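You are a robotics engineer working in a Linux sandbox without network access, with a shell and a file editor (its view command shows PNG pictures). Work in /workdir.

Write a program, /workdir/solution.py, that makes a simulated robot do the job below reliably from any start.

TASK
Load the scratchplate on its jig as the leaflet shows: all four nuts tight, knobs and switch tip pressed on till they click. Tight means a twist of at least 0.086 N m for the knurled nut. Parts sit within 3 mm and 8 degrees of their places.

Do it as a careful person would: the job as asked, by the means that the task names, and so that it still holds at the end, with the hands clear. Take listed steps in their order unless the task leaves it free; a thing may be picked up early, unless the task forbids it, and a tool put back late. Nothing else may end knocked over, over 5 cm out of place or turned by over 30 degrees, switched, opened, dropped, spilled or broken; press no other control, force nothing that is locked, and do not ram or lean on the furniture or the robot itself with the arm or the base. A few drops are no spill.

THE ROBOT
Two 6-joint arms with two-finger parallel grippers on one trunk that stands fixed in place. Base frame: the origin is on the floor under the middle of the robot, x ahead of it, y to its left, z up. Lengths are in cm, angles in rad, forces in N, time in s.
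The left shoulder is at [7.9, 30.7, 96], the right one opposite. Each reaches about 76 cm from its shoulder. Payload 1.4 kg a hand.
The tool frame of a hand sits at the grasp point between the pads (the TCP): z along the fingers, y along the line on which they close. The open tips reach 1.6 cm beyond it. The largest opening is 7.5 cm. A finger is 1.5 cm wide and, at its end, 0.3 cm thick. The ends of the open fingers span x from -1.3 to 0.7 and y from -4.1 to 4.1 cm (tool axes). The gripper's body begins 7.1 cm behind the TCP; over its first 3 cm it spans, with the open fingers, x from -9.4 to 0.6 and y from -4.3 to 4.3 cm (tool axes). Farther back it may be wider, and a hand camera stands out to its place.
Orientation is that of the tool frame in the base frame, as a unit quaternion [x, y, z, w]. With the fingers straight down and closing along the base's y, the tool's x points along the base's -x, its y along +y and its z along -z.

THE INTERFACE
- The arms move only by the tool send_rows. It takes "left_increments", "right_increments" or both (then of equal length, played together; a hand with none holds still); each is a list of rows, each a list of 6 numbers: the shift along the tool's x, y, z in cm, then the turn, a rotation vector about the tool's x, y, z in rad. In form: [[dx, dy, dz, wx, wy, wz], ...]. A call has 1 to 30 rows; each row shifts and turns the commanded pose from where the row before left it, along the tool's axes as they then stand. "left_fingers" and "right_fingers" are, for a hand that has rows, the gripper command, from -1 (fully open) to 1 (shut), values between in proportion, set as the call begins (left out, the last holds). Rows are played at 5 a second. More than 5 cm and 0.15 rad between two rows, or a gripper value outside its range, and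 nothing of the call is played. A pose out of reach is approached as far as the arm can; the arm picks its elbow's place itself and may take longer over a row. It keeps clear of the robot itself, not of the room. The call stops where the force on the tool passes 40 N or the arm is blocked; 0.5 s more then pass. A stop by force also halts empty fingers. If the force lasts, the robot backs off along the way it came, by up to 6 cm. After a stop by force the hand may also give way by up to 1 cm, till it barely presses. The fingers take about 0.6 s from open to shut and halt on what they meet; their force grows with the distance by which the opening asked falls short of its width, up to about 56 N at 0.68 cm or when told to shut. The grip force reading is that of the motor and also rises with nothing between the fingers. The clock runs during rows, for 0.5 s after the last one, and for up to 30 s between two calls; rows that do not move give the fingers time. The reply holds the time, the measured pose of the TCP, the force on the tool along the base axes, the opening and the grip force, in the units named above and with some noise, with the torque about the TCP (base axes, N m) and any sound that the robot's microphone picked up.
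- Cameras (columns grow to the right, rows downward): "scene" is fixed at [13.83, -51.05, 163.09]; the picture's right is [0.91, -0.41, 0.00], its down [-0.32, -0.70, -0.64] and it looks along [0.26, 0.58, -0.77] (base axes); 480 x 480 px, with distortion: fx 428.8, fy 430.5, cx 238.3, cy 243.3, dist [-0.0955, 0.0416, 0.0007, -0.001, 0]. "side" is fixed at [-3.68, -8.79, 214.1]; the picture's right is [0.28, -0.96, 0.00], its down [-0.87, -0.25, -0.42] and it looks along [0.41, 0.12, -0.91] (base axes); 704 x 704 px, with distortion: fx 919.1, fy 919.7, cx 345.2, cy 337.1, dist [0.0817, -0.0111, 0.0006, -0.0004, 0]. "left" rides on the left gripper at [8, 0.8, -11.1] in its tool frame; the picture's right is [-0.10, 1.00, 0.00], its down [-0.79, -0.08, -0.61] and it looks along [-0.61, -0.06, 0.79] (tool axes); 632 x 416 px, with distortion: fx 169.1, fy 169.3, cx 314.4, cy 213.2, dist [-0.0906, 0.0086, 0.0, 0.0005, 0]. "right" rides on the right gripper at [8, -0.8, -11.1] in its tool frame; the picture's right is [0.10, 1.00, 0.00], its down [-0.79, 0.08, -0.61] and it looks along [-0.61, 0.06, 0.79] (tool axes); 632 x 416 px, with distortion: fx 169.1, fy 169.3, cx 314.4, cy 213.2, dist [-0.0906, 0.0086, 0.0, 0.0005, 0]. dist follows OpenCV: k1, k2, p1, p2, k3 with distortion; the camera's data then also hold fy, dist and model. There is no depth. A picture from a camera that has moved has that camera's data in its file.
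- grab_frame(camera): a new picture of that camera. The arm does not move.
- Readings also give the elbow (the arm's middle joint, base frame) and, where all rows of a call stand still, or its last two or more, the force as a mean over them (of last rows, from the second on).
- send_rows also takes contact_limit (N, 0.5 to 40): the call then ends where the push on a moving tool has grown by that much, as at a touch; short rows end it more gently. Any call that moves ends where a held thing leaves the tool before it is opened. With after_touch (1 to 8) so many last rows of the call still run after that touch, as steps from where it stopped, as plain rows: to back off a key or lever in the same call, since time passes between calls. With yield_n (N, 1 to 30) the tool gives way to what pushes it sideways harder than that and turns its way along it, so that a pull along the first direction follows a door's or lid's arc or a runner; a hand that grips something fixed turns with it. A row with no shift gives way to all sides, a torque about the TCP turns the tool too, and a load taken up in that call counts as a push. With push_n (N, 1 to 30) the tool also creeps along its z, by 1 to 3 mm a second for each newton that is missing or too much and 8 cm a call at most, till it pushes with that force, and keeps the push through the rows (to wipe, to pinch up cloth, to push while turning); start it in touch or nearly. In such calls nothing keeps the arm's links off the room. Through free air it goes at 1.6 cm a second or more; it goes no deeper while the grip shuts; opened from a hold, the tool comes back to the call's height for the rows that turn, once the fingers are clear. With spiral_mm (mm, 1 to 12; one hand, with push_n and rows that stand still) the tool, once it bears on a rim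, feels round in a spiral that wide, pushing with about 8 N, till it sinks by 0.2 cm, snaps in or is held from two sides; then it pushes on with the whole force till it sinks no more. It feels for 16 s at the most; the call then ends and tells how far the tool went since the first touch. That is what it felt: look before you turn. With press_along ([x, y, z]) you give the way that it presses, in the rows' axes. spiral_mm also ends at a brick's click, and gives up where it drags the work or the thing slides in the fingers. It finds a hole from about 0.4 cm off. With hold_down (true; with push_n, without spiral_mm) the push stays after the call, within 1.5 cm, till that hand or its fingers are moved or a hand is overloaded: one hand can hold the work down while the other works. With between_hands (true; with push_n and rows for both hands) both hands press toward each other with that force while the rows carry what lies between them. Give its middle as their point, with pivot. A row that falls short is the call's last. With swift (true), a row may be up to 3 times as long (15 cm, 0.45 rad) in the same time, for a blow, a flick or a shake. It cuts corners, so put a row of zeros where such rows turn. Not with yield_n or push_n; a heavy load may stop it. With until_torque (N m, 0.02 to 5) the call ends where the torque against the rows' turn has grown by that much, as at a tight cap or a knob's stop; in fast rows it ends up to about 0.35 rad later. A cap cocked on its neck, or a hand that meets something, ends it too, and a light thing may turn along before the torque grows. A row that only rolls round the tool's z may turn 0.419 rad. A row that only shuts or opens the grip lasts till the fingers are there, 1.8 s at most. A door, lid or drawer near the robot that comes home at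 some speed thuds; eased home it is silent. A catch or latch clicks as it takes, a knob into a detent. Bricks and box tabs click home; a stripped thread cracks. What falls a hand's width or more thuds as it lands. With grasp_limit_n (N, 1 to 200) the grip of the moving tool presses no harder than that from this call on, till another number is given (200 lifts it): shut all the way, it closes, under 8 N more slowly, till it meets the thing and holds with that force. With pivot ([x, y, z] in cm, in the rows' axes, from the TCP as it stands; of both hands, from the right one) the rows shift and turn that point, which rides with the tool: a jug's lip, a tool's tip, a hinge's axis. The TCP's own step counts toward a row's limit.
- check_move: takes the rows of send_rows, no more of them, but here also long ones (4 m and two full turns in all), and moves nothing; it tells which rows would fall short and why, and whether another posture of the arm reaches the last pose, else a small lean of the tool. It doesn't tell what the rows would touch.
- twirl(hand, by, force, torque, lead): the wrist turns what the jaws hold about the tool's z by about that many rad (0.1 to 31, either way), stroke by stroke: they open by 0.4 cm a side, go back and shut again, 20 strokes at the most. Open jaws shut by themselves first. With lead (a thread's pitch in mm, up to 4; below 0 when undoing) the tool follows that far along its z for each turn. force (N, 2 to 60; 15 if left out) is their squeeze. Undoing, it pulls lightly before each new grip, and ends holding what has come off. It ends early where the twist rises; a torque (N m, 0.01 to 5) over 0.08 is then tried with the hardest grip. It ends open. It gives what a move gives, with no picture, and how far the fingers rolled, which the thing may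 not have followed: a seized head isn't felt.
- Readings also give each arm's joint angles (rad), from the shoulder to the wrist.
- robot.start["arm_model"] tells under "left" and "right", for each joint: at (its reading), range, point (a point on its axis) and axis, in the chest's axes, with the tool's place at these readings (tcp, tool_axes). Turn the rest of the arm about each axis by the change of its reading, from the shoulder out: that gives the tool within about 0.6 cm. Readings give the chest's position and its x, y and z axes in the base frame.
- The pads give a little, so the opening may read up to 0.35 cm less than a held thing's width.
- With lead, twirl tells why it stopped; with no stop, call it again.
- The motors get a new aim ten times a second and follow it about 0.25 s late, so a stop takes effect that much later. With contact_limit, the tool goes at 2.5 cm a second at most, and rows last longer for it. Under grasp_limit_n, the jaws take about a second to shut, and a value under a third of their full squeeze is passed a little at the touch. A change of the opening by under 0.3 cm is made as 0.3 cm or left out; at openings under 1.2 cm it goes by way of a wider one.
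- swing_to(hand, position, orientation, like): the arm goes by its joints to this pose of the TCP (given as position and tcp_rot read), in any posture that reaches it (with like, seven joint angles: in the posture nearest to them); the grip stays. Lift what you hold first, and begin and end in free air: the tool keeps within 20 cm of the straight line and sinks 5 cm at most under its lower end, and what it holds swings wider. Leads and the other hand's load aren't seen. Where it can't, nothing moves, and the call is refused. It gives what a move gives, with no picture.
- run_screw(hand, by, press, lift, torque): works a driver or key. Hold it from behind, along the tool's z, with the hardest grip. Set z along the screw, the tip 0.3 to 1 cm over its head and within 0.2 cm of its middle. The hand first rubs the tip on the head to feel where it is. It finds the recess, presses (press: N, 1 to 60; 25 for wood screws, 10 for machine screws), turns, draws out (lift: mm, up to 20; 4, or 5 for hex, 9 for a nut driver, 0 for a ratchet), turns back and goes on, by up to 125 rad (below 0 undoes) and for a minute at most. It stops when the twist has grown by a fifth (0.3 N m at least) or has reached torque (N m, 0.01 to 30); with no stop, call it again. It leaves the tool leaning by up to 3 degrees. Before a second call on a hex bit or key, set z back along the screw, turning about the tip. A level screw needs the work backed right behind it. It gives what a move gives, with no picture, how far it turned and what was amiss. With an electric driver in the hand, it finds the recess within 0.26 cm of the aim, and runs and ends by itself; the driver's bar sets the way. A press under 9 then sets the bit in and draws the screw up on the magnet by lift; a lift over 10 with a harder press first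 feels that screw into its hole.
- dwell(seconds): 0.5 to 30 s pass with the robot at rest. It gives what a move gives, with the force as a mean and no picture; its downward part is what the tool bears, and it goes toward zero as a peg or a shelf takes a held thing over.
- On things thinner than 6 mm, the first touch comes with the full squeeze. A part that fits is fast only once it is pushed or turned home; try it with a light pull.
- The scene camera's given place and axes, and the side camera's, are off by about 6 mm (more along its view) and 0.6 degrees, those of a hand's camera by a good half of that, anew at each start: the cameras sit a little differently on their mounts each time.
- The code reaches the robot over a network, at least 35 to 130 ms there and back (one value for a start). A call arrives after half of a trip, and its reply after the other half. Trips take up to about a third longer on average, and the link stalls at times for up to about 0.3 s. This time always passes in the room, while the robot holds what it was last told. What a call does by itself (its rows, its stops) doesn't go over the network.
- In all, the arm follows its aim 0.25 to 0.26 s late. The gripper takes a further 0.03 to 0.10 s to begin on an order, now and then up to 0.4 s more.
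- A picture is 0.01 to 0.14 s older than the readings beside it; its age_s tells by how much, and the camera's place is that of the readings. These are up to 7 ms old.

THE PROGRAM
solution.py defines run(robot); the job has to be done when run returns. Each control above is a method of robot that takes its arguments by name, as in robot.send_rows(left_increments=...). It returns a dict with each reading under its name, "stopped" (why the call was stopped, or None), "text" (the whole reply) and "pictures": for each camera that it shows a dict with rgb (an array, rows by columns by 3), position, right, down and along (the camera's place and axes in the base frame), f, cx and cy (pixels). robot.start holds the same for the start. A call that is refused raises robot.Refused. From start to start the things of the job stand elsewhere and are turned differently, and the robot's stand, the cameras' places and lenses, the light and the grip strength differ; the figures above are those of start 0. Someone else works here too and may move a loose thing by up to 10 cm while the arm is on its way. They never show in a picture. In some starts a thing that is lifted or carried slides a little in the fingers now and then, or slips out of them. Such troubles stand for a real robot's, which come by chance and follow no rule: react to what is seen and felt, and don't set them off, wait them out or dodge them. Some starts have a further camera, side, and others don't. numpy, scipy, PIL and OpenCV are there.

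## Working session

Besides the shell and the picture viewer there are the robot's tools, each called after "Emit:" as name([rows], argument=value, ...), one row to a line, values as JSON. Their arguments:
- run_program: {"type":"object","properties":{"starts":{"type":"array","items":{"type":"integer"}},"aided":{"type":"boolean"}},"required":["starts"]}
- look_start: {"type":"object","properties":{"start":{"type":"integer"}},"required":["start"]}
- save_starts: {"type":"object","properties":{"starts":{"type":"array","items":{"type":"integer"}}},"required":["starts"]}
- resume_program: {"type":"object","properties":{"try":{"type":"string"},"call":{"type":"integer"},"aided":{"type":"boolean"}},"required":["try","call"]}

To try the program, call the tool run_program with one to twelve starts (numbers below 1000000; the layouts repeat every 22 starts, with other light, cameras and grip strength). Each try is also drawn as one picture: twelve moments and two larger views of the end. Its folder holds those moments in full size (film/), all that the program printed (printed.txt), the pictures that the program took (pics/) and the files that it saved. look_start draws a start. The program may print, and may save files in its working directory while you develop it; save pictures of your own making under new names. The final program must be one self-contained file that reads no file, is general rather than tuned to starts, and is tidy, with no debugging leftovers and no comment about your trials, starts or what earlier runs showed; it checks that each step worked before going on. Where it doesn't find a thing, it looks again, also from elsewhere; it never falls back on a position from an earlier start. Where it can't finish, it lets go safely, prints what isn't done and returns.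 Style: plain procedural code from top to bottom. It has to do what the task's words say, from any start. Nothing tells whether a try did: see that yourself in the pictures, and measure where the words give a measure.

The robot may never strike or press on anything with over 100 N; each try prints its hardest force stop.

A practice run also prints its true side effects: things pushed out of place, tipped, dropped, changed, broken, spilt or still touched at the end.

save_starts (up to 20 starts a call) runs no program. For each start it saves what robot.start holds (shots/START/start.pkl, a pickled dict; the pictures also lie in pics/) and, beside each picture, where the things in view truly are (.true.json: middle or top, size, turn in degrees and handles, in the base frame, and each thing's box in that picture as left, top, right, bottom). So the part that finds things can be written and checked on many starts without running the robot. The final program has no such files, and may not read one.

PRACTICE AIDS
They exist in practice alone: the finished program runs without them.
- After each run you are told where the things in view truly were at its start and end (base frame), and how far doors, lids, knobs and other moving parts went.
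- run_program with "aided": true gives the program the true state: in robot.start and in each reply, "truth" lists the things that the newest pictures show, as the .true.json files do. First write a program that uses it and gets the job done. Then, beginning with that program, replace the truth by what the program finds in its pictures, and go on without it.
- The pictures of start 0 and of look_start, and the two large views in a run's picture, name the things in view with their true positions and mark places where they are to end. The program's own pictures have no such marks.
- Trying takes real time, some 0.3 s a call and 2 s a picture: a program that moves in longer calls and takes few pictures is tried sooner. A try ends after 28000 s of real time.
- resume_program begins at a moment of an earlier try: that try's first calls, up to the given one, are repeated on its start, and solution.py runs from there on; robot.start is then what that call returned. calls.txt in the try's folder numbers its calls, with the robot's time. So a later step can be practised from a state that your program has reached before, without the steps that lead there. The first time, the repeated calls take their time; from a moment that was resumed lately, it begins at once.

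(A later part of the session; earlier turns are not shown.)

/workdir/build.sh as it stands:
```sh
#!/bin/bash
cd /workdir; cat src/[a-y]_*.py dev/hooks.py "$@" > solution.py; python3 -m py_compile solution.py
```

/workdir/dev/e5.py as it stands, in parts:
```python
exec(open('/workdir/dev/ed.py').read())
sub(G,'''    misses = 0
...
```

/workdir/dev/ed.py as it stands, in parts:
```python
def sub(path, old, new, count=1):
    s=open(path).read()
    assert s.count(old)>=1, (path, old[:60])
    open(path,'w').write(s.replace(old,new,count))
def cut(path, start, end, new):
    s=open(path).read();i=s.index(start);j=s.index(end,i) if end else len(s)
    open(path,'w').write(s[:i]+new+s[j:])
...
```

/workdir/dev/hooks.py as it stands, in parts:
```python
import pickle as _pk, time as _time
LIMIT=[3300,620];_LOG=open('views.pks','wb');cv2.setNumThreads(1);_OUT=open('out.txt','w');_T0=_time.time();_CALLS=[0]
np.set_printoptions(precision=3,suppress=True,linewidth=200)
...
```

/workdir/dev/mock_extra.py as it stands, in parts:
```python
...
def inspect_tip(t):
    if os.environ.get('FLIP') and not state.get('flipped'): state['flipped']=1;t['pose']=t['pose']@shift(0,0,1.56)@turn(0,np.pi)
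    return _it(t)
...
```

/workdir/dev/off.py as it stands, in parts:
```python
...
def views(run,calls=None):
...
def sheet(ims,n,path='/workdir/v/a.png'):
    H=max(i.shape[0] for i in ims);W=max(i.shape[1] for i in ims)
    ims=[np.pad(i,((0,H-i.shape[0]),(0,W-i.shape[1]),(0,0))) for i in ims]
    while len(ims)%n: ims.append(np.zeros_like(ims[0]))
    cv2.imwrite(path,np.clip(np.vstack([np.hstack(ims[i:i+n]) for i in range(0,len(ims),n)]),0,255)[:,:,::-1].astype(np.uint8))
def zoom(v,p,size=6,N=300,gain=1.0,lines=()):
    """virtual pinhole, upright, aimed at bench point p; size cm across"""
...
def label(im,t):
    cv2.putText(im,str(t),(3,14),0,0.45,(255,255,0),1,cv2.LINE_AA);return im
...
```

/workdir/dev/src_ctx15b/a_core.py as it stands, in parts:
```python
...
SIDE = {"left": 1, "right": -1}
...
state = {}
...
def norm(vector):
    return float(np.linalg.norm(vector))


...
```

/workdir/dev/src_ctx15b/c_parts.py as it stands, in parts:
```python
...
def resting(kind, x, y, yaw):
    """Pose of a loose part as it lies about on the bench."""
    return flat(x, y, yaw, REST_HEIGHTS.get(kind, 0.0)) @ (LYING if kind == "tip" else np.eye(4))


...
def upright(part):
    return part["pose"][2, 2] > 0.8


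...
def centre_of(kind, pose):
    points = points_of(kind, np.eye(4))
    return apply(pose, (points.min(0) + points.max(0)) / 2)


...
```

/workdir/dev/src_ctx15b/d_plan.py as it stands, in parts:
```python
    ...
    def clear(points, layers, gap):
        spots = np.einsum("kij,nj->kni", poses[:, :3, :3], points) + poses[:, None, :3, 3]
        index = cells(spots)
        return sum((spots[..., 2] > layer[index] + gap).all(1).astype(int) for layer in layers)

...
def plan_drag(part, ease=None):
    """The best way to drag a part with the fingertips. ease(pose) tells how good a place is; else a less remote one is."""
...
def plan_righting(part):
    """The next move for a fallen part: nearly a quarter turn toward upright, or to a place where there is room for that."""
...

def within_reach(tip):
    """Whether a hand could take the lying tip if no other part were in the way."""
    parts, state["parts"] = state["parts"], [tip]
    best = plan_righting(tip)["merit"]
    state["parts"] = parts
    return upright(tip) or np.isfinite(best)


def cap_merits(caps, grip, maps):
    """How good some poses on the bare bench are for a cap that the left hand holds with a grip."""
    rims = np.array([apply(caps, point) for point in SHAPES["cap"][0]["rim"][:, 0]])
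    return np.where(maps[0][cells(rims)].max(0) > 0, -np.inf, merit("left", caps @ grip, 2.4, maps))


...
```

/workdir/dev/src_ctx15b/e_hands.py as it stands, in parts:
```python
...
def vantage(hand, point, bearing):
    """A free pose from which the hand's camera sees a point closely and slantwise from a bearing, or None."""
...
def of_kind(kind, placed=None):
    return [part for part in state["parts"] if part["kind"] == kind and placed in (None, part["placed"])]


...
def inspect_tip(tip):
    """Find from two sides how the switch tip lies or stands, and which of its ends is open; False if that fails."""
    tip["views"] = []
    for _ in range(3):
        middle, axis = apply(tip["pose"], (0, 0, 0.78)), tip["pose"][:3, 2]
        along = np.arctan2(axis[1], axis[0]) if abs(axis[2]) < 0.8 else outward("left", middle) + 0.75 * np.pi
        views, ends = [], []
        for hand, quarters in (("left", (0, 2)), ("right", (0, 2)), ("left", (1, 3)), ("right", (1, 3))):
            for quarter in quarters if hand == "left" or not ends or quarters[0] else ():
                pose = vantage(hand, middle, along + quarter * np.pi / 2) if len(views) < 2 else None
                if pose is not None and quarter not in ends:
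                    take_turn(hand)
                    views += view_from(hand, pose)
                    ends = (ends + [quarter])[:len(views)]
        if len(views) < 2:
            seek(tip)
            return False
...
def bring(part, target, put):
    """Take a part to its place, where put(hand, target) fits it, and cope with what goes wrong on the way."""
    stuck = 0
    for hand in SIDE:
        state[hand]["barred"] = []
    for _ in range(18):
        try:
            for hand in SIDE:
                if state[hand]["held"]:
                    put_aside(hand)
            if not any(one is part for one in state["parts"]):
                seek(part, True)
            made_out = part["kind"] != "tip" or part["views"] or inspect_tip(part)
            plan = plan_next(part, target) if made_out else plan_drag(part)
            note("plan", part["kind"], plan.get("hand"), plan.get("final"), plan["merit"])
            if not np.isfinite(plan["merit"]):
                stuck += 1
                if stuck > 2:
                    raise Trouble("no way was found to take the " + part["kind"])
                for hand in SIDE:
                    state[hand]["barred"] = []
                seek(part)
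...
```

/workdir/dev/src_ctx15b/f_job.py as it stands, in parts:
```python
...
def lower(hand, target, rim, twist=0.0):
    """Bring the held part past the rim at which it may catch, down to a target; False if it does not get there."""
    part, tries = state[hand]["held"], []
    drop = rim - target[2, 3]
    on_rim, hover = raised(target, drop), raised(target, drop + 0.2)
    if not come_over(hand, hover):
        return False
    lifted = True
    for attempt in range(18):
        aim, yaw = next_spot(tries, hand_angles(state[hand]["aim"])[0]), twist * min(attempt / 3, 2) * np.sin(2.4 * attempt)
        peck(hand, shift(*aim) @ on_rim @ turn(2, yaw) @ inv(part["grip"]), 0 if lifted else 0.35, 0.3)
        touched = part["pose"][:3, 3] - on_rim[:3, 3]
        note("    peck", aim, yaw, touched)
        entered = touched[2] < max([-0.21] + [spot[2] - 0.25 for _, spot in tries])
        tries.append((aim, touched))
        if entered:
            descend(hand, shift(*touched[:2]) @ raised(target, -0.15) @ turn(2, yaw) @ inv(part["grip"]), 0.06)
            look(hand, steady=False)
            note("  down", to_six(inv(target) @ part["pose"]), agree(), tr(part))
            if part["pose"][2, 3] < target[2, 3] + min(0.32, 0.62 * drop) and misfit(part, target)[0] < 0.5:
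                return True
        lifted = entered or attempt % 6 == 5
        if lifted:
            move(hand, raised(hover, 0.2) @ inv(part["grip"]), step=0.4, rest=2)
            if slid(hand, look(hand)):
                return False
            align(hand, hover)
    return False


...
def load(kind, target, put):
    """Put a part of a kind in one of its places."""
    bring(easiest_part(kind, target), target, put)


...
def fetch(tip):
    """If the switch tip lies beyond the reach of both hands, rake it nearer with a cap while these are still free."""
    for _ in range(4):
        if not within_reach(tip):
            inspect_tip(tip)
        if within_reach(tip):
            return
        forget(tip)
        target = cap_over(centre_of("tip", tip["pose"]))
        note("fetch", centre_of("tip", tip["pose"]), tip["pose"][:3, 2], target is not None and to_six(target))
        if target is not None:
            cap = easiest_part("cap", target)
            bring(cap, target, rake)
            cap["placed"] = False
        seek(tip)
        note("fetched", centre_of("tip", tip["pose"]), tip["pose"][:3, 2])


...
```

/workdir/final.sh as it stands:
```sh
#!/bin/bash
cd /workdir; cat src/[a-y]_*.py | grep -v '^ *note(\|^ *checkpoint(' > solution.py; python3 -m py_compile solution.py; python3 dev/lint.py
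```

View /workdir/v/a.png

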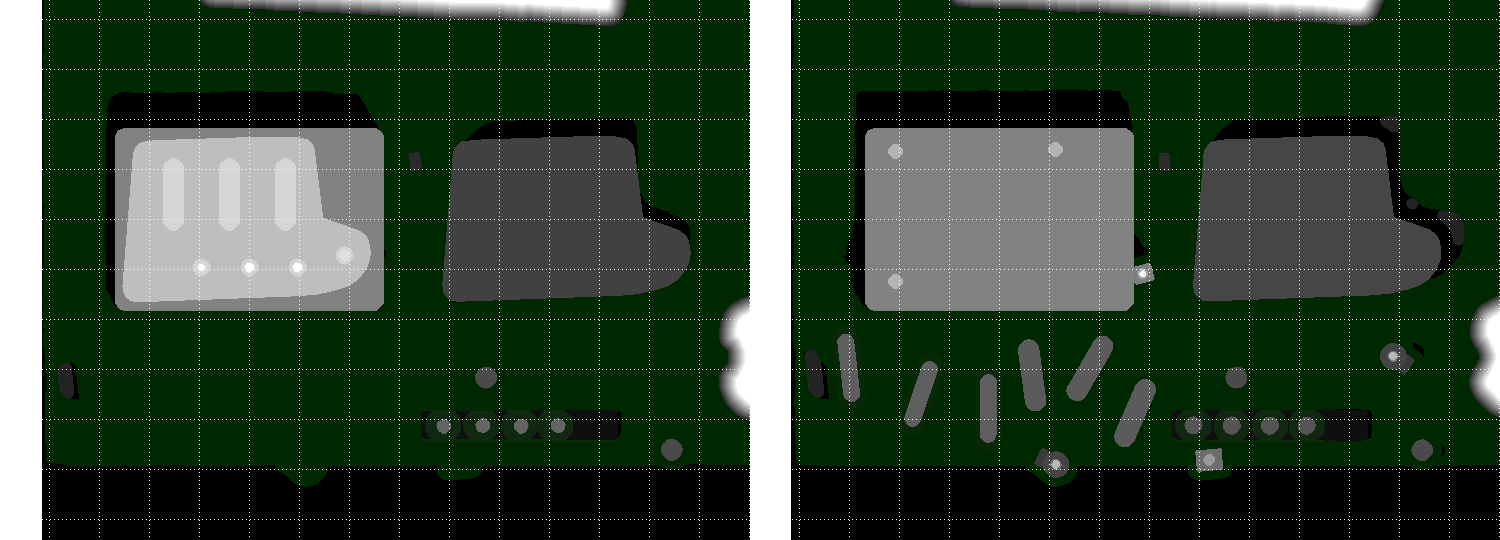

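```bash
cd /workdir; tail -3 runs/042_start41/calls.txt | cut -c1-200; head -3 runs/042_start41/calls.txt | cut -c1-200; cat > dev/w71.py <<'E'
exec(open('dev/off.py').read())
state.clear();state.update(pickle.load(open('runs/043_start239/ck797.pkl','rb')))
tip=of_kind('tip')[0]
for P in ((13.5,-13.5),(10.2,-16.5),(5.8,-16.6),(3.6,-17),(1,-16.5)):
    tip['pose']=resting('tip',*P,0.1);m=centre_of('tip',tip['pose'])
    for hand in SIDE:
        o=[]
        for q in np.arange(0,4,0.25):
            p=vantage(hand,m,0.1+q*np.pi/2)
            if p is not None: o.append('%g:%.0f'%(q,norm((p@state[hand]['mount'])[:3,3]-m)))
        print(P,hand,o)
E
python3 dev/w71.py; grep -h "\] tip " runs/043_*/out.txt | cut -c1-170
```

```text
155 270.9 s send_rows
156 271.9 s dwell
157 271.9 s grab_frame
1 2.4 s send_rows
2 4.2 s send_rows
3 4.2 s grab_frame
(13.5, -13.5) left ['1.5:23', '1.75:23', '2:23']
(13.5, -13.5) right []
(10.2, -16.5) left ['1.5:20', '1.75:20', '2:23']
(10.2, -16.5) right []
(5.8, -16.6) left ['1.25:20', '1.5:13', '1.75:13', '2:17', '2.25:20']
(5.8, -16.6) right ['2:23', '2.25:20', '2.5:20', '2.75:23']
(3.6, -17) left ['1.25:15', '1.5:13', '1.75:13', '2:13', '2.25:23']
(3.6, -17) right ['2:23', '2.25:17', '2.5:17', '2.75:23']
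(1, -16.5) left ['1:13', '1.25:13', '1.5:13', '1.75:13', '2:13', '2.25:13']
(1, -16.5) right ['1.75:23', '2:20', '2.25:15', '2.5:15', '2.75:20']
[654 1464s] tip [0, 2] 0.067 [-13.767  -2.185   0.42 ] [-0.829  0.559  0.   ] [(-0.04879982769489288, np.float64(1.0)), (0.0880894660949707, np.float64(-1.0))]
[674 1514s] tip [0, 2] 0.094 [-17.84   -3.586   0.42 ] [-0.266 -0.964  0.   ] [(0.10870441794395447, np.float64(-1.0)), (0.20622210204601288, np.float64(1.0))]
[692 1554s] tip [0, 2] 0.031 [-19.004  -4.975   0.78 ] [0. 0. 1.] [(-0.04535980522632599, np.float64(1.0)), (-0.06748427450656891, np.float64(1.0))]
[585 1304s] tip [0, 2] 0.099 [-11.005 -23.292   0.42 ] [0.184 0.983 0.   ] [(0.26662859320640564, np.float64(1.0)), (-0.022560639306902885, np.float64(-1.0))]
[621 1376s] tip [0, 2] 0.064 [-18.373  -5.183   0.42 ] [-0.649 -0.761  0.   ] [(-0.0900006890296936, np.float64(1.0)), (0.16981160640716553, np.float64(-1.0))]
[641 1424s] tip [0, 2] 0.032 [-18.064  -3.96    0.78 ] [0. 0. 1.] [(-0.04809168353676796, np.float64(1.0)), (-0.03933102265000343, np.float64(1.0))]
[735 1622s] tip [0, 3] 0.117 [-15.765 -32.382   0.42 ] [-0.846  0.533  0.   ] [(-0.02278502844274044, np.float64(1.0))]
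[758 1681s] tip [0, 2] 0.097 [-18.109  -4.208   0.78 ] [0. 0. 1.] [(0.011152743361890316, np.float64(1.0)), (-0.12723244726657867, np.float64(1.0))]
[558 1274s] tip [2, 1] 0.135 [-16.198 -34.625   0.42 ] [0.957 0.289 0.   ] [(0.021882180124521255, np.float64(-1.0))]
[578 1318s] tip [0, 2] 0.073 [-18.365  -5.611   0.78 ] [0. 0. 1.] [(-0.03942707180976868, np.float64(1.0)), (-0.08735943585634232, np.float64(1.0))]
[743 1596s] tip [0, 1] 0.049 [ -4.882 -16.524   0.42 ] [-0.986  0.169  0.   ] [(-0.0022519882768392563, np.float64(1.0))]
[767 1662s] tip [0, 2] 0.196 [-17.796  -4.234   0.78 ] [0. 0. 1.] [(-0.05317626893520355, np.float64(1.0)), (-0.28653958439826965, np.float64(1.0))]
[811 1749s] tip [0, 2] 0.13 [-17.8    -5.171   0.42 ] [-0.991  0.134  0.   ] [(0.11784698814153671, np.float64(1.0))]
[830 1794s] tip [0, 2] 0.129 [-17.997  -4.74    0.42 ] [-0.492 -0.871  0.   ] [(-0.09437256306409836, np.float64(1.0)), (0.18828922510147095, np.float64(-1.0))]
[849 1844s] tip [0, 2] 0.143 [-17.796  -3.216   0.42 ] [ 0.112 -0.994  0.   ] [(0.06094839796423912, np.float64(-1.0)), (0.1933402419090271, np.float64(1.0))]
[870 1901s] tip [0, 2] 0.131 [-17.8    -4.058   0.78 ] [0. 0. 1.] [(-0.0728507786989212, np.float64(1.0)), (-0.2732902765274048, np.float64(1.0))]
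[546 1248s] tip [0, 2] 0.059 [-14.109 -12.301   0.42 ] [0.906 0.424 0.   ] [(0.13272343575954437, np.float64(1.0)), (-0.012234398163855076, np.float64(-1.0))]
[564 1287s] tip [0, 2] 0.04 [-17.699  -4.438   0.78 ] [0. 0. 1.] [(-0.014744528569281101, np.float64(1.0)), (-0.025371311232447624, np.float64(1.0))]
[539 1220s] tip [0, 2] 0.021 [-13.025 -31.288   0.42 ] [0.948 0.319 0.   ] [(0.19146312773227692, np.float64(1.0)), (-0.030946169048547745, np.float64(-1.0))]
[558 1260s] tip [0, 2] 0.049 [-17.857  -4.393   0.78 ] [0. 0. 1.] [(-0.0703205019235611, np.float64(1.0)), (-0.025807080790400505, np.float64(1.0))]
[696 1603s] tip [2, 1] 0.109 [-12.366 -29.014   0.42 ] [0.971 0.24  0.   ] [(0.11617711931467056, np.float64(-1.0))]
[716 1650s] tip [0, 2] 0.08 [-16.888  -4.872   0.42 ] [ 0.006 -1.     0.   ] [(0.02299128659069538, np.float64(1.0)), (0.11639220267534256, np.float64(-1.0))]
[736 1694s] tip [0, 2] 0.082 [-18.038  -5.518   0.78 ] [0. 0. 1.] [(0.04887907952070236, np.float64(1.0)), (-0.005816456861793995, np.float64(1.0))]
[611 1409s] tip [0, 2] 0.036 [-13.294 -30.207   0.42 ] [0.869 0.495 0.   ] [(0.027383219450712204, np.float64(1.0)), (0.26132580637931824, np.float64(-1.0))]
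[632 1457s] tip [0, 2] 0.033 [-18.076  -4.933   0.42 ] [-0.006  1.     0.   ] [(0.024834485724568367, np.float64(1.0)), (0.2619762718677521, np.float64(-1.0))]
[650 1498s] tip [0, 2] 0.041 [-17.862  -4.301   0.78 ] [0. 0. 1.] [(-0.02761933207511902, np.float64(1.0)), (-0.052871763706207275, np.float64(1.0))]
[727 1588s] tip [0, 1] 0.082 [-10.744 -30.221   0.42 ] [-0.043  0.999  0.   ] [(0.17840497195720673, np.float64(1.0))]
[751 1644s] tip [0, 2] 0.213 [-18.479  -5.159   0.78 ] [0. 0. 1.] [(0.02788584865629673, np.float64(1.0)), (-0.009693730622529984, np.float64(1.0))]
[759 1665s] tip [0, 2] 0.205 [-18.451  -5.137   0.78 ] [0. 0. 1.] [(0.01593242958188057, np.float64(1.0)), (-0.02048804797232151, np.float64(1.0))]
[725 1618s] tip [0, 2] 0.026 [-14.213 -10.191   0.42 ] [0.022 1.    0.   ] [(0.17385587096214294, np.float64(1.0)), (-0.007592655718326569, np.float64(-1.0))]
[747 1669s] tip [0, 2] 0.131 [-17.816  -4.91    0.78 ] [0. 0. 1.] [(-0.014866639859974384, np.float64(1.0)), (-0.019906718283891678, np.float64(1.0))]
```

```bash
cd /workdir; python3 - <<'E'
exec(open('/workdir/dev/ed.py').read())
sub(E,'''        for hand, quarters in (("left", (0, 2)), ("right", (0, 2)), ("left", (1, 3)), ("right", (1, 3))):
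''','''        for hand, quarters in (("left", (0, 2)), ("right", (0, 2)), ("left", (1, 3)), ("right", (1, 3)),
                               ("left", (0.5, 1.5, 2.5, 3.5))):
''')
sub(E,'''    for _ in range(18):
        try:
            for hand in SIDE:''','''    for attempt in range(18):
        try:
            for hand in SIDE:''')
sub(E,'''if made_out else plan_drag(part)''','''if made_out or attempt % 2 else plan_drag(part)''')
cut(D,'def within_reach(tip):','def cap_merits','''def ease_of_reach(tip):
    """The merit with which a hand could take the lying tip if no other part were in the way."""
    parts, state["parts"] = state["parts"], [tip]
    best = 0.0 if upright(tip) else plan_righting(tip)["merit"]
    state["parts"] = parts
    return best


''')
sub(F,'''    for _ in range(4):
        if not within_reach(tip):
            inspect_tip(tip)
        if within_reach(tip):
            return
''','''    for least in (-np.inf, -4, -4, -4):
        if ease_of_reach(tip) <= least:
            inspect_tip(tip)
        if ease_of_reach(tip) > least:
            return
''')
E
grep -n "def ease_of_reach" -A 12 src/d_plan.py
cat > dev/w72.py <<'E'
exec(open('dev/off.py').read())
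ims=[]
for run in sorted(glob.glob('runs/%s*'%sys.argv[1])):
    im=cv2.imread(run+'/film.png')[:,:,::-1]
    fs=sorted(glob.glob(run+'/film/*'))
    if len(ims)==0: print(fs)
    v=views(run[5:])[-1]
    ims.append(label(zoom(v,(-4.5,-1.5,4.5),22,380,1.2),run[-3:]))
sheet(ims,4)
E
python3 dev/w72.py 043
```

```text
531:def ease_of_reach(tip):
532-    """The merit with which a hand could take the lying tip if no other part were in the way."""
533-    parts, state["parts"] = state["parts"], [tip]
534-    best = 0.0 if upright(tip) else plan_righting(tip)["merit"]
535-    state["parts"] = parts
536-    return best
537-
538-
539-def cap_merits(caps, grip, maps):
540-    """How good some poses on the bare bench are for a cap that the left hand holds with a grip."""
541-    rims = np.array([apply(caps, point) for point in SHAPES["cap"][0]["rim"][:, 0]])
542-    return np.where(maps[0][cells(rims)].max(0) > 0, -np.inf, merit("left", caps @ grip, 2.4, maps))
543-
['runs/043_start222/film/00_0s.png', 'runs/043_start222/film/01_33s.png', 'runs/043_start222/film/02_116s.png', 'runs/043_start222/film/03_172s.png', 'runs/043_start222/film/04_250s.png', 'runs/043_start222/film/05_399s.png', 'runs/043_start222/film/06_559s.png', 'runs/043_start222/film/07_865s.png', 'runs/043_start222/film/08_1014s.png', 'runs/043_start222/film/09_1185s.png', 'runs/043_start222/film/10_1460s.png', 'runs/043_start222/film/11_1677s.png']
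```

View /workdir/v/a.png

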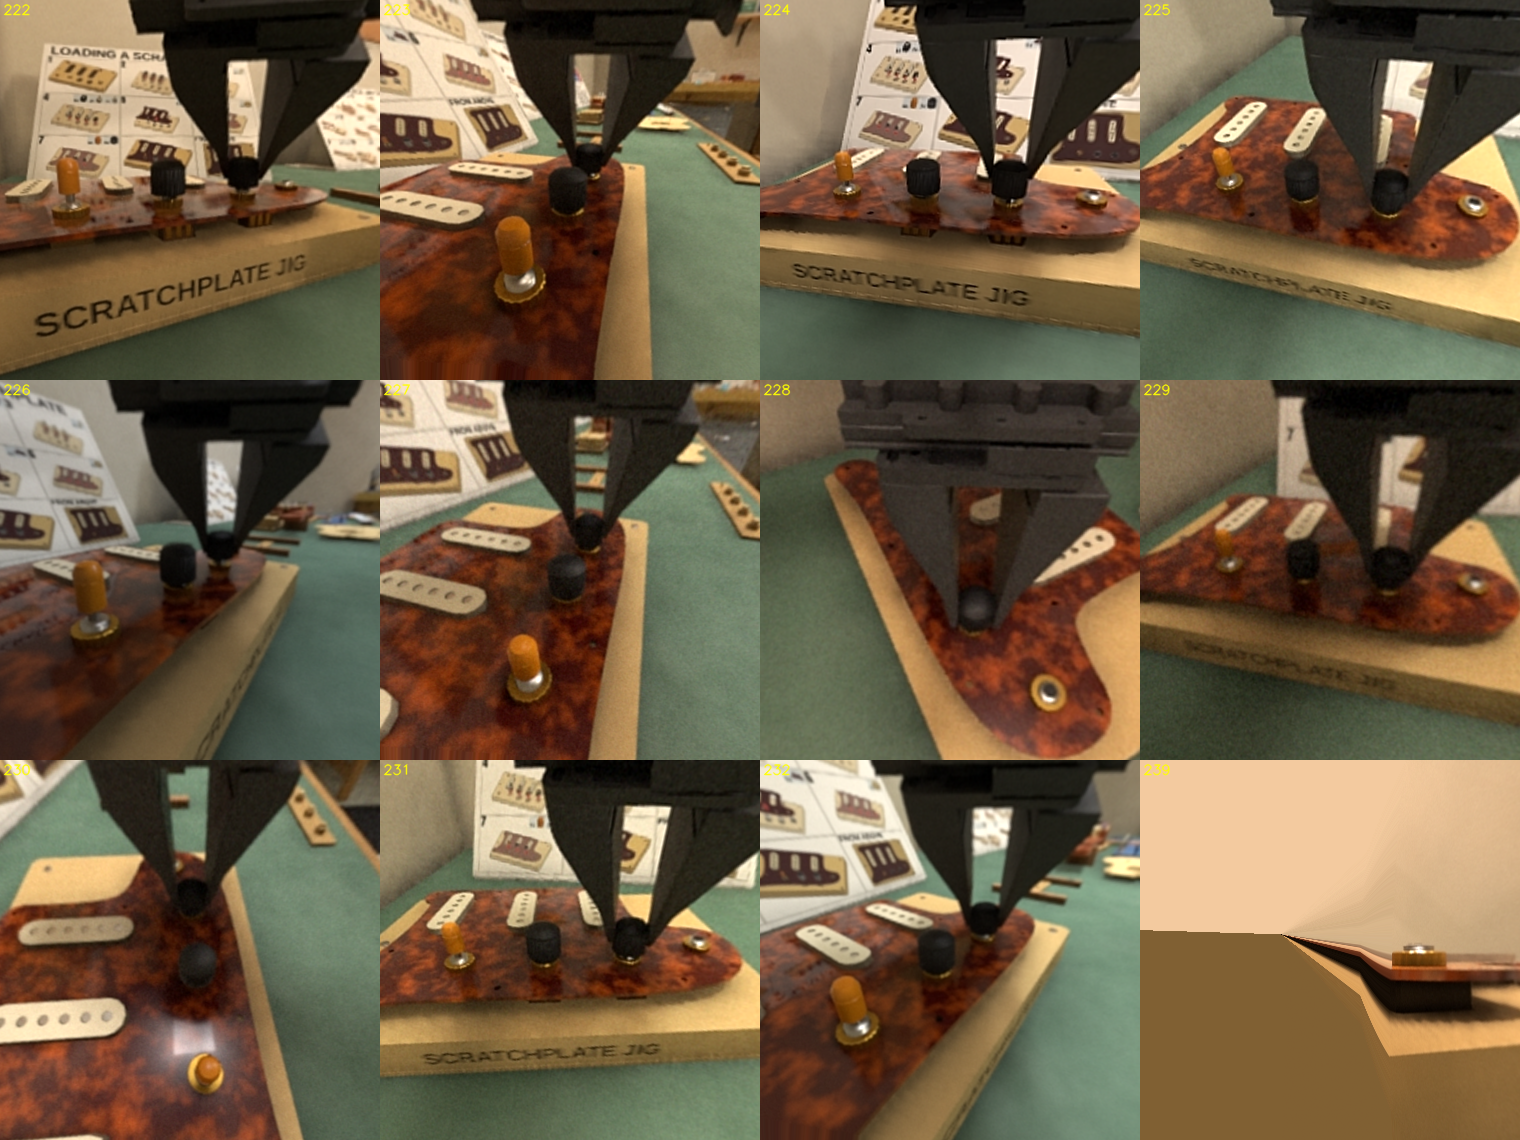

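```bash
cd /workdir; cat > dev/w73.py <<'E'
import glob,re,sys
for run in sorted(glob.glob('runs/%s*'%sys.argv[1])):
    L=open(run+'/out.txt').read().split('\n');o=[];t0=0;pl=pk=0;ev=''
    for l in L:
        m=re.match(r'\[(\d+) (\d+)s\] +(\S+) ?(\S*)',l)
        if not m: continue
        c,t,w,k=m.groups();t=int(t)
        if w=='plan': pl+=1
        if w=='peck': pk+=1
        if w in('DROPPED','BLOCKED','stroke','laid','arc','close'): ev+={'DROPPED':'D','BLOCKED':'B','stroke':'S','laid':'l','arc':'a','close':'c'}[w]
        if w=='CK': o.append('%s %d/%d/%d%s'%(k[:3],t-t0,pl,pk,ev));t0=t;pl=pk=0;ev=''
    print(run[-3:],' | '.join(o))
E
python3 dev/w73.py 043; grep -h "DROPPED\|BLOCKED" runs/043_*/out.txt; grep -h TEXT runs/043_*/out.txt | sed 's/^\[[^]]*\]//; s/[0-9.]\+/N/g' | cut -c1-150 | sort | uniq -c | sort -rn | head -20
```

```text
222 pic 108/1/1 | pic 74/2/2 | pic 60/2/1 | cap 34/1/1 | cap 37/1/1 | cap 34/1/1 | pot 109/4/4 | pot 33/1/1 | jac 37/1/1 | swi 38/1/1 | pla 89/3/1l | nut 193/1/1a | nut 183/1/1a | nut 210/1/1a | nut 207/1/0a | tip 150/3/2 | kno 36/1/1 | kno 41/1/1
223 pic 192/3/2DcDc | pic 32/1/1 | pic 38/1/1 | cap 42/1/1 | cap 38/1/1 | cap 29/1/1 | pot 37/1/1 | pot 53/1/6 | jac 40/1/1 | swi 32/1/1 | pla 68/2/1Dl | nut 170/1/1a | nut 180/1/1aa | nut 175/1/1a | nut 160/1/0a | tip 177/3/1B | kno 47/1/2 | kno 63/1/7
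224 pic 107/1/1 | pic 80/1/10 | pic 105/1/18 | cap 45/1/1 | cap 43/1/1 | cap 37/1/1 | pot 38/1/1 | pot 167/2/20 | jac 32/1/1 | swi 36/1/2 | pla 123/2/1ll | nut 195/1/1a | nut 204/1/1a | nut 190/1/1a | nut 204/1/0a | tip 121/2/2 | kno 235/3/19 | kno 156/4/1ScScSc
225 pic 107/1/1 | pic 42/1/1 | pic 53/1/4 | cap 35/1/1 | cap 34/1/1 | cap 69/2/1c | pot 73/1/10 | pot 59/2/1 | jac 30/1/1 | swi 34/1/2 | pla 43/1/1l | nut 170/1/1a | nut 169/1/1a | nut 172/1/1a | nut 171/1/0a | tip 103/2/1 | kno 39/1/1 | kno 139/2/20
226 pic 109/1/1 | pic 47/1/2 | pic 39/1/1 | cap 53/1/1 | cap 45/1/1 | cap 115/2/8 | pot 163/3/19 | pot 30/1/1 | jac 40/1/1 | swi 31/1/1 | pla 142/3/1Dll | nut 175/1/1a | nut 197/1/1aa | nut 186/1/1a | nut 205/1/0a | tip 373/6/7 | kno 46/1/1 | kno 45/1/1
227 pic 123/1/2 | pic 30/1/1 | pic 75/1/10 | cap 40/1/1 | cap 42/1/1 | cap 32/1/1 | pot 31/1/1 | pot 36/1/1 | jac 39/1/4 | swi 32/1/1 | pla 46/1/1l | nut 196/1/1a | nut 173/1/1a | nut 173/1/1a | nut 167/1/0a | tip 91/2/1 | kno 48/1/3 | kno 46/1/2
228 pic 110/1/1 | pic 39/1/1 | pic 43/1/1 | cap 36/1/1 | cap 39/1/1 | cap 37/1/1 | pot 34/1/1 | pot 30/1/2 | jac 31/1/1 | swi 31/1/1 | pla 51/1/2l | nut 184/1/1a | nut 170/1/1a | nut 174/1/1a | nut 194/1/0aaa | tip 95/2/1 | kno 60/1/5 | kno 49/1/1
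229 pic 113/1/1 | pic 48/1/6 | pic 39/1/1 | cap 41/1/1 | cap 45/1/1 | cap 46/1/1 | pot 145/2/19 | pot 63/2/3 | jac 74/1/9 | swi 40/1/2 | pla 139/1/18l | nut 207/1/1a | nut 198/1/1a | nut 197/1/3a | nut 195/1/0a | tip 146/3/3 | kno 46/1/1 | kno 147/2/21
230 pic 121/1/1 | pic 39/1/1 | pic 31/1/1 | cap 34/1/1 | cap 36/1/1 | cap 52/2/4 | pot 85/2/1c | pot 146/2/19 | jac 32/1/1 | swi 34/1/1 | pla 68/1/1ll | nut 173/1/1a | nut 189/1/1a | nut 181/1/1a | nut 173/1/0a | tip 144/3/1 | kno 41/1/1 | kno 97/1/13
231 pic 103/1/1 | pic 85/1/13 | pic 34/1/1 | cap 41/1/1 | cap 41/1/1 | cap 43/1/3 | pot 37/1/1 | pot 100/4/1 | jac 83/1/5 | swi 31/1/1 | pla 110/2/7l | nut 180/1/1a | nut 238/1/1aa | nut 221/1/1a | nut 229/1/0a | tip 168/3/10 | kno 36/1/1 | kno 141/2/19
232 pic 109/1/1 | pic 37/1/1 | pic 67/2/3 | cap 44/1/1 | cap 35/1/1 | cap 41/1/1 | pot 91/1/14 | pot 31/1/1 | jac 38/1/1 | swi 139/2/19 | pla 77/2/1Dl | nut 214/1/1a | nut 201/1/1a | nut 230/1/9a | nut 246/1/0a | tip 167/2/14 | kno 112/1/15 | kno 54/1/6
239 pic 469/3/4 | pic 40/1/1 | pic 87/1/13 | cap 33/1/1 | cap 41/1/1 | cap 31/1/1 | pot 36/1/1 | pot 148/2/19 | jac 36/1/1 | swi 38/1/1 | pla 48/1/1l | nut 203/1/1a | nut 177/1/1a | nut 178/1/1a | nut 186/1/0a
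[48 89s] DROPPED pickup [-15.398   8.274   3.824] None
[66 132s] DROPPED pickup [-7.403  7.57   3.71 ] None
[286 548s] DROPPED plate [ -0.314 -19.838   6.206] None
[605 1344s] BLOCKED the arm was stopped on its way
[395 736s] DROPPED plate [ -1.463 -23.503   4.34 ] None
[340 644s] DROPPED plate [  1.257 -22.372   4.749] None
     82    TEXT send_rows stopped in row N (left hand): the torque grew by the amount asked; the commanded pose is now the measured one
     33    TEXT send_rows heard: snap
      8    TEXT send_rows stopped in row N (left hand): the held thing left the tool; the commanded pose is now the measured one
      2    TEXT send_rows right hand out of reach, approached as far as the arm can: row N (row N: the arm would meet the other arm; short by N cm and N rad)
```

```bash
cd /workdir; cat dev/w58.py | head -30; python3 dev/w58.py 043 | cut -c1-200 | tail -60
```

```text
import re,glob,sys
for f in sorted(sum((glob.glob('runs/%s_*/out.txt'%r) for r in sys.argv[1:]),[])):
    s='';on=False
    for l in open(f).read().split('\n'):
        m=re.match(r'\[(\d+) (\d+)s\]\s+(.*)',l)
        if not m: continue
        t=m[3]
        if t.startswith('CK plate'): on=True
        if not on: continue
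        if t.startswith('arc'): w=t.replace('[',' ').replace(']',' ').split();s+=' a%d'%(100*float(w[2]))
        elif 'left the tool' in t: s+='L'
        elif t.startswith('tighten'): s+='T' if 'True' in t else 't'
        elif t.startswith('nut at'): s+='(%.2f)'%float(t.split()[2])
        elif t.startswith('CK nut'): s+=' |'
        elif t.startswith('plan tip') : break
    n=int(f.split('start')[1].split('/')[0])
    if s: print(n,n%22,s[:230].replace('(3.80)','').replace('(3.85)','').replace('(3.75)',''))
222 2  a40tttTtT | a45tttTtT | a45ttttttTT | a60ttttttTtT |
223 3  a10tttTT | a10tttT a10T | a10tttTT | a10tttTT |
224 4  a30tttttTT | a35tttttTtT(3.95) | a40tttttTT | a50tttttTtT |
225 5  a10tttTT | a10ttTtT | a15tttTtT | a30ttTtT(3.95) |
226 6  a30ttttTT | a35tttt a35tTT | a35tttTT | a45ttttTT |
227 7  a10tttTttttT | a10tttTT | a10tttTT | a20tttTT |
228 8  a10tttTttT | a10ttTT | a10tttTT | a10ttT a10t a10T |
229 9  a35ttttTtttT(3.90) | a35ttttTttT | a35tttttTtT | a45ttttTT(3.95) |
230 10  a10tttTT | a10ttTtttT | a10ttTttT | a10ttTtT |
231 11  a50ttTT | a50(4.30) a45LLLtTT | a50ttttttTT(3.90) | a65tttttttTT(3.95) |
232 12  a40ttttttttTT | a40ttttttTtT | a40tttttTT | a50ttttttttttTT |
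239 19  a10tttttTttT | a15ttTtT | a15tttTtT | a30tttttTT(3.90) |
```

```bash
cd /workdir; for r in 227 229 230 232 228; do echo == $r; grep "tighten\|nut at\|  arc" runs/043_start$r/out.txt | awk '{ if ($3=="tighten") printf "%s%s/%s/%s ", substr($5,1,1),$4,$6,$7; else if ($3=="nut") printf " => %s %s\n",$5,$6; }'; done
```

```text
== 227
F1.0/1.47/0.06 F1.0/1.44/0.11 F1.0/1.47/0.15 T0.254/1.41/-0.08 F0.5/1.44/0.11 F0.5/1.35/0.07 F0.5/1.41/0.2 F0.5/1.47/0.17 T0.5/1.44/0.29  => 3.8 0.581
F1.0/1.44/0.07 F1.0/1.47/0.06 F1.0/1.44/0.16 T0.093/1.47/-0.13 T0.028/1.47/-0.14  => 3.8 0.562
F1.0/1.47/0.05 F1.0/1.47/0.04 F1.0/1.44/0.15 T0.229/1.41/-0.11 T0.12/1.47/-0.14  => 3.75 0.557
F1.0/1.47/0.06 F1.0/1.41/0.08 F1.0/1.47/0.16 T0.133/1.41/-0.05 T0.337/1.41/-0.07  => 3.8 0.519
== 229
F1.0/1.45/0.08 F1.0/1.42/0.09 F1.0/1.49/0.08 F1.0/1.42/0.13 T0.744/1.49/-0.01 F0.5/1.45/0.22 F0.5/1.42/0.22 F0.5/1.45/0.23 T0.5/1.42/0.26  => 3.9 0.479
F1.0/1.49/0.1 F1.0/1.42/0.09 F1.0/1.42/0.08 F1.0/1.45/0.11 T0.148/1.42/0.0 F0.5/1.42/0.21 F0.5/1.45/0.18 T0.5/1.42/0.24  => 3.75 0.475
F1.0/1.45/0.05 F1.0/1.45/0.1 F1.0/1.42/0.11 F1.0/1.45/0.1 F1.0/1.42/0.07 T0.769/1.45/-0.02 F0.5/1.42/0.22 T0.017/1.45/0.03  => 3.85 0.515
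F1.0/1.42/0.11 F1.0/1.45/0.13 F1.0/1.42/0.07 F1.0/1.49/0.04 T0.627/1.42/-0.06 T0.286/1.42/-0.08  => 3.95 0.411
== 230
F1.0/1.45/0.04 F1.0/1.48/0.09 F1.0/1.42/0.18 T0.135/1.48/-0.12 T0.242/1.48/-0.04  => 3.75 0.621
F1.0/1.45/0.04 F1.0/1.48/0.11 T0.783/1.42/-0.09 F0.5/1.42/0.15 F0.5/1.45/0.17 F0.5/1.42/0.17 T0.023/1.48/-0.07  => 3.75 0.579
F1.0/1.45/0.07 F1.0/1.45/0.05 T0.946/1.45/-0.01 F0.5/1.42/0.21 F0.5/1.45/0.13 T0.038/1.42/-0.08  => 3.75 0.571
F1.0/1.48/0.0 F1.0/1.45/0.01 T0.974/1.45/0.05 F0.5/1.42/0.14 T0.031/1.45/-0.04  => 3.75 0.575
== 232
F1.0/1.44/0.08 F1.0/1.48/0.06 F1.0/1.44/0.14 F1.0/1.44/0.07 F1.0/1.44/0.08 F1.0/1.44/0.07 F1.0/1.44/0.11 F1.0/1.44/0.11 T0.647/1.44/-0.04 T0.034/1.44/-0.03  => 3.8 0.522
F1.0/1.44/0.03 F1.0/1.44/0.11 F1.0/1.44/0.07 F1.0/1.44/0.11 F1.0/1.44/0.09 F1.0/1.4/0.14 T0.144/1.48/-0.06 F0.5/1.44/0.22 T0.5/1.4/0.24  => 3.75 0.531
F1.0/1.44/0.04 F1.0/1.44/0.11 F1.0/1.4/0.12 F1.0/1.48/0.06 F1.0/1.4/0.07 T0.043/1.44/-0.15 T0.095/1.44/0.12  => 3.8 0.474
F1.0/1.4/0.11 F1.0/1.48/0.1 F1.0/1.44/0.11 F1.0/1.44/0.09 F1.0/1.44/0.08 F1.0/1.44/0.09 F1.0/1.44/0.1 F1.0/1.4/0.12 F1.0/1.48/0.08 F1.0/1.4/0.17 T0.331/1.44/-0.08 T0.223/1.4/-0.1  => 3.85 0.404
== 228
F1.0/1.48/0.06 F1.0/1.44/0.03 F1.0/1.44/0.09 T0.684/1.4/-0.1 F0.5/1.4/0.23 F0.5/1.48/0.15 T0.246/1.4/0.0  => 3.8 0.624
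F1.0/1.44/0.06 F1.0/1.44/0.05 T0.597/1.44/-0.03 T0.5/1.44/0.32  => 3.8 0.587
F1.0/1.48/0.01 F1.0/1.4/0.1 F1.0/1.48/0.19 T0.223/1.4/-0.13 T0.238/1.4/-0.06  => 3.8 0.577
F1.0/1.44/0.06 F1.0/1.44/0.06 T0.894/1.4/-0.07  => 3.75 0.601
F0.5/0.0/0.07  => 3.85 0.625
T0.314/1.4/-0.11  => 3.75 0.611
```

```bash
cd /workdir; sed -i 's/LIMIT=\[3300,620\]/LIMIT=[3500,900]/' dev/hooks.py; python3 dev/mock.py dev/empty.py 26 2>&1 | tail -3; ./final.sh; ./build.sh dev/empty.py; cp -r src dev/src_ctx15c
```

```text
== 26 [65. 23.]
   pickup 66   pickup 92   pickup 120   cap 152   cap 187   cap 220   pot 247   pot 276   jack 307   switch 338   plate 432   nut 507   nut 582   nut 656   nut 727   tip 837   knob 871SEEK    knob 912The scratchplate is loaded.
   calls 329 pics 137 robot 916s cpu 40s
unused top []
lines 2809 long []
```

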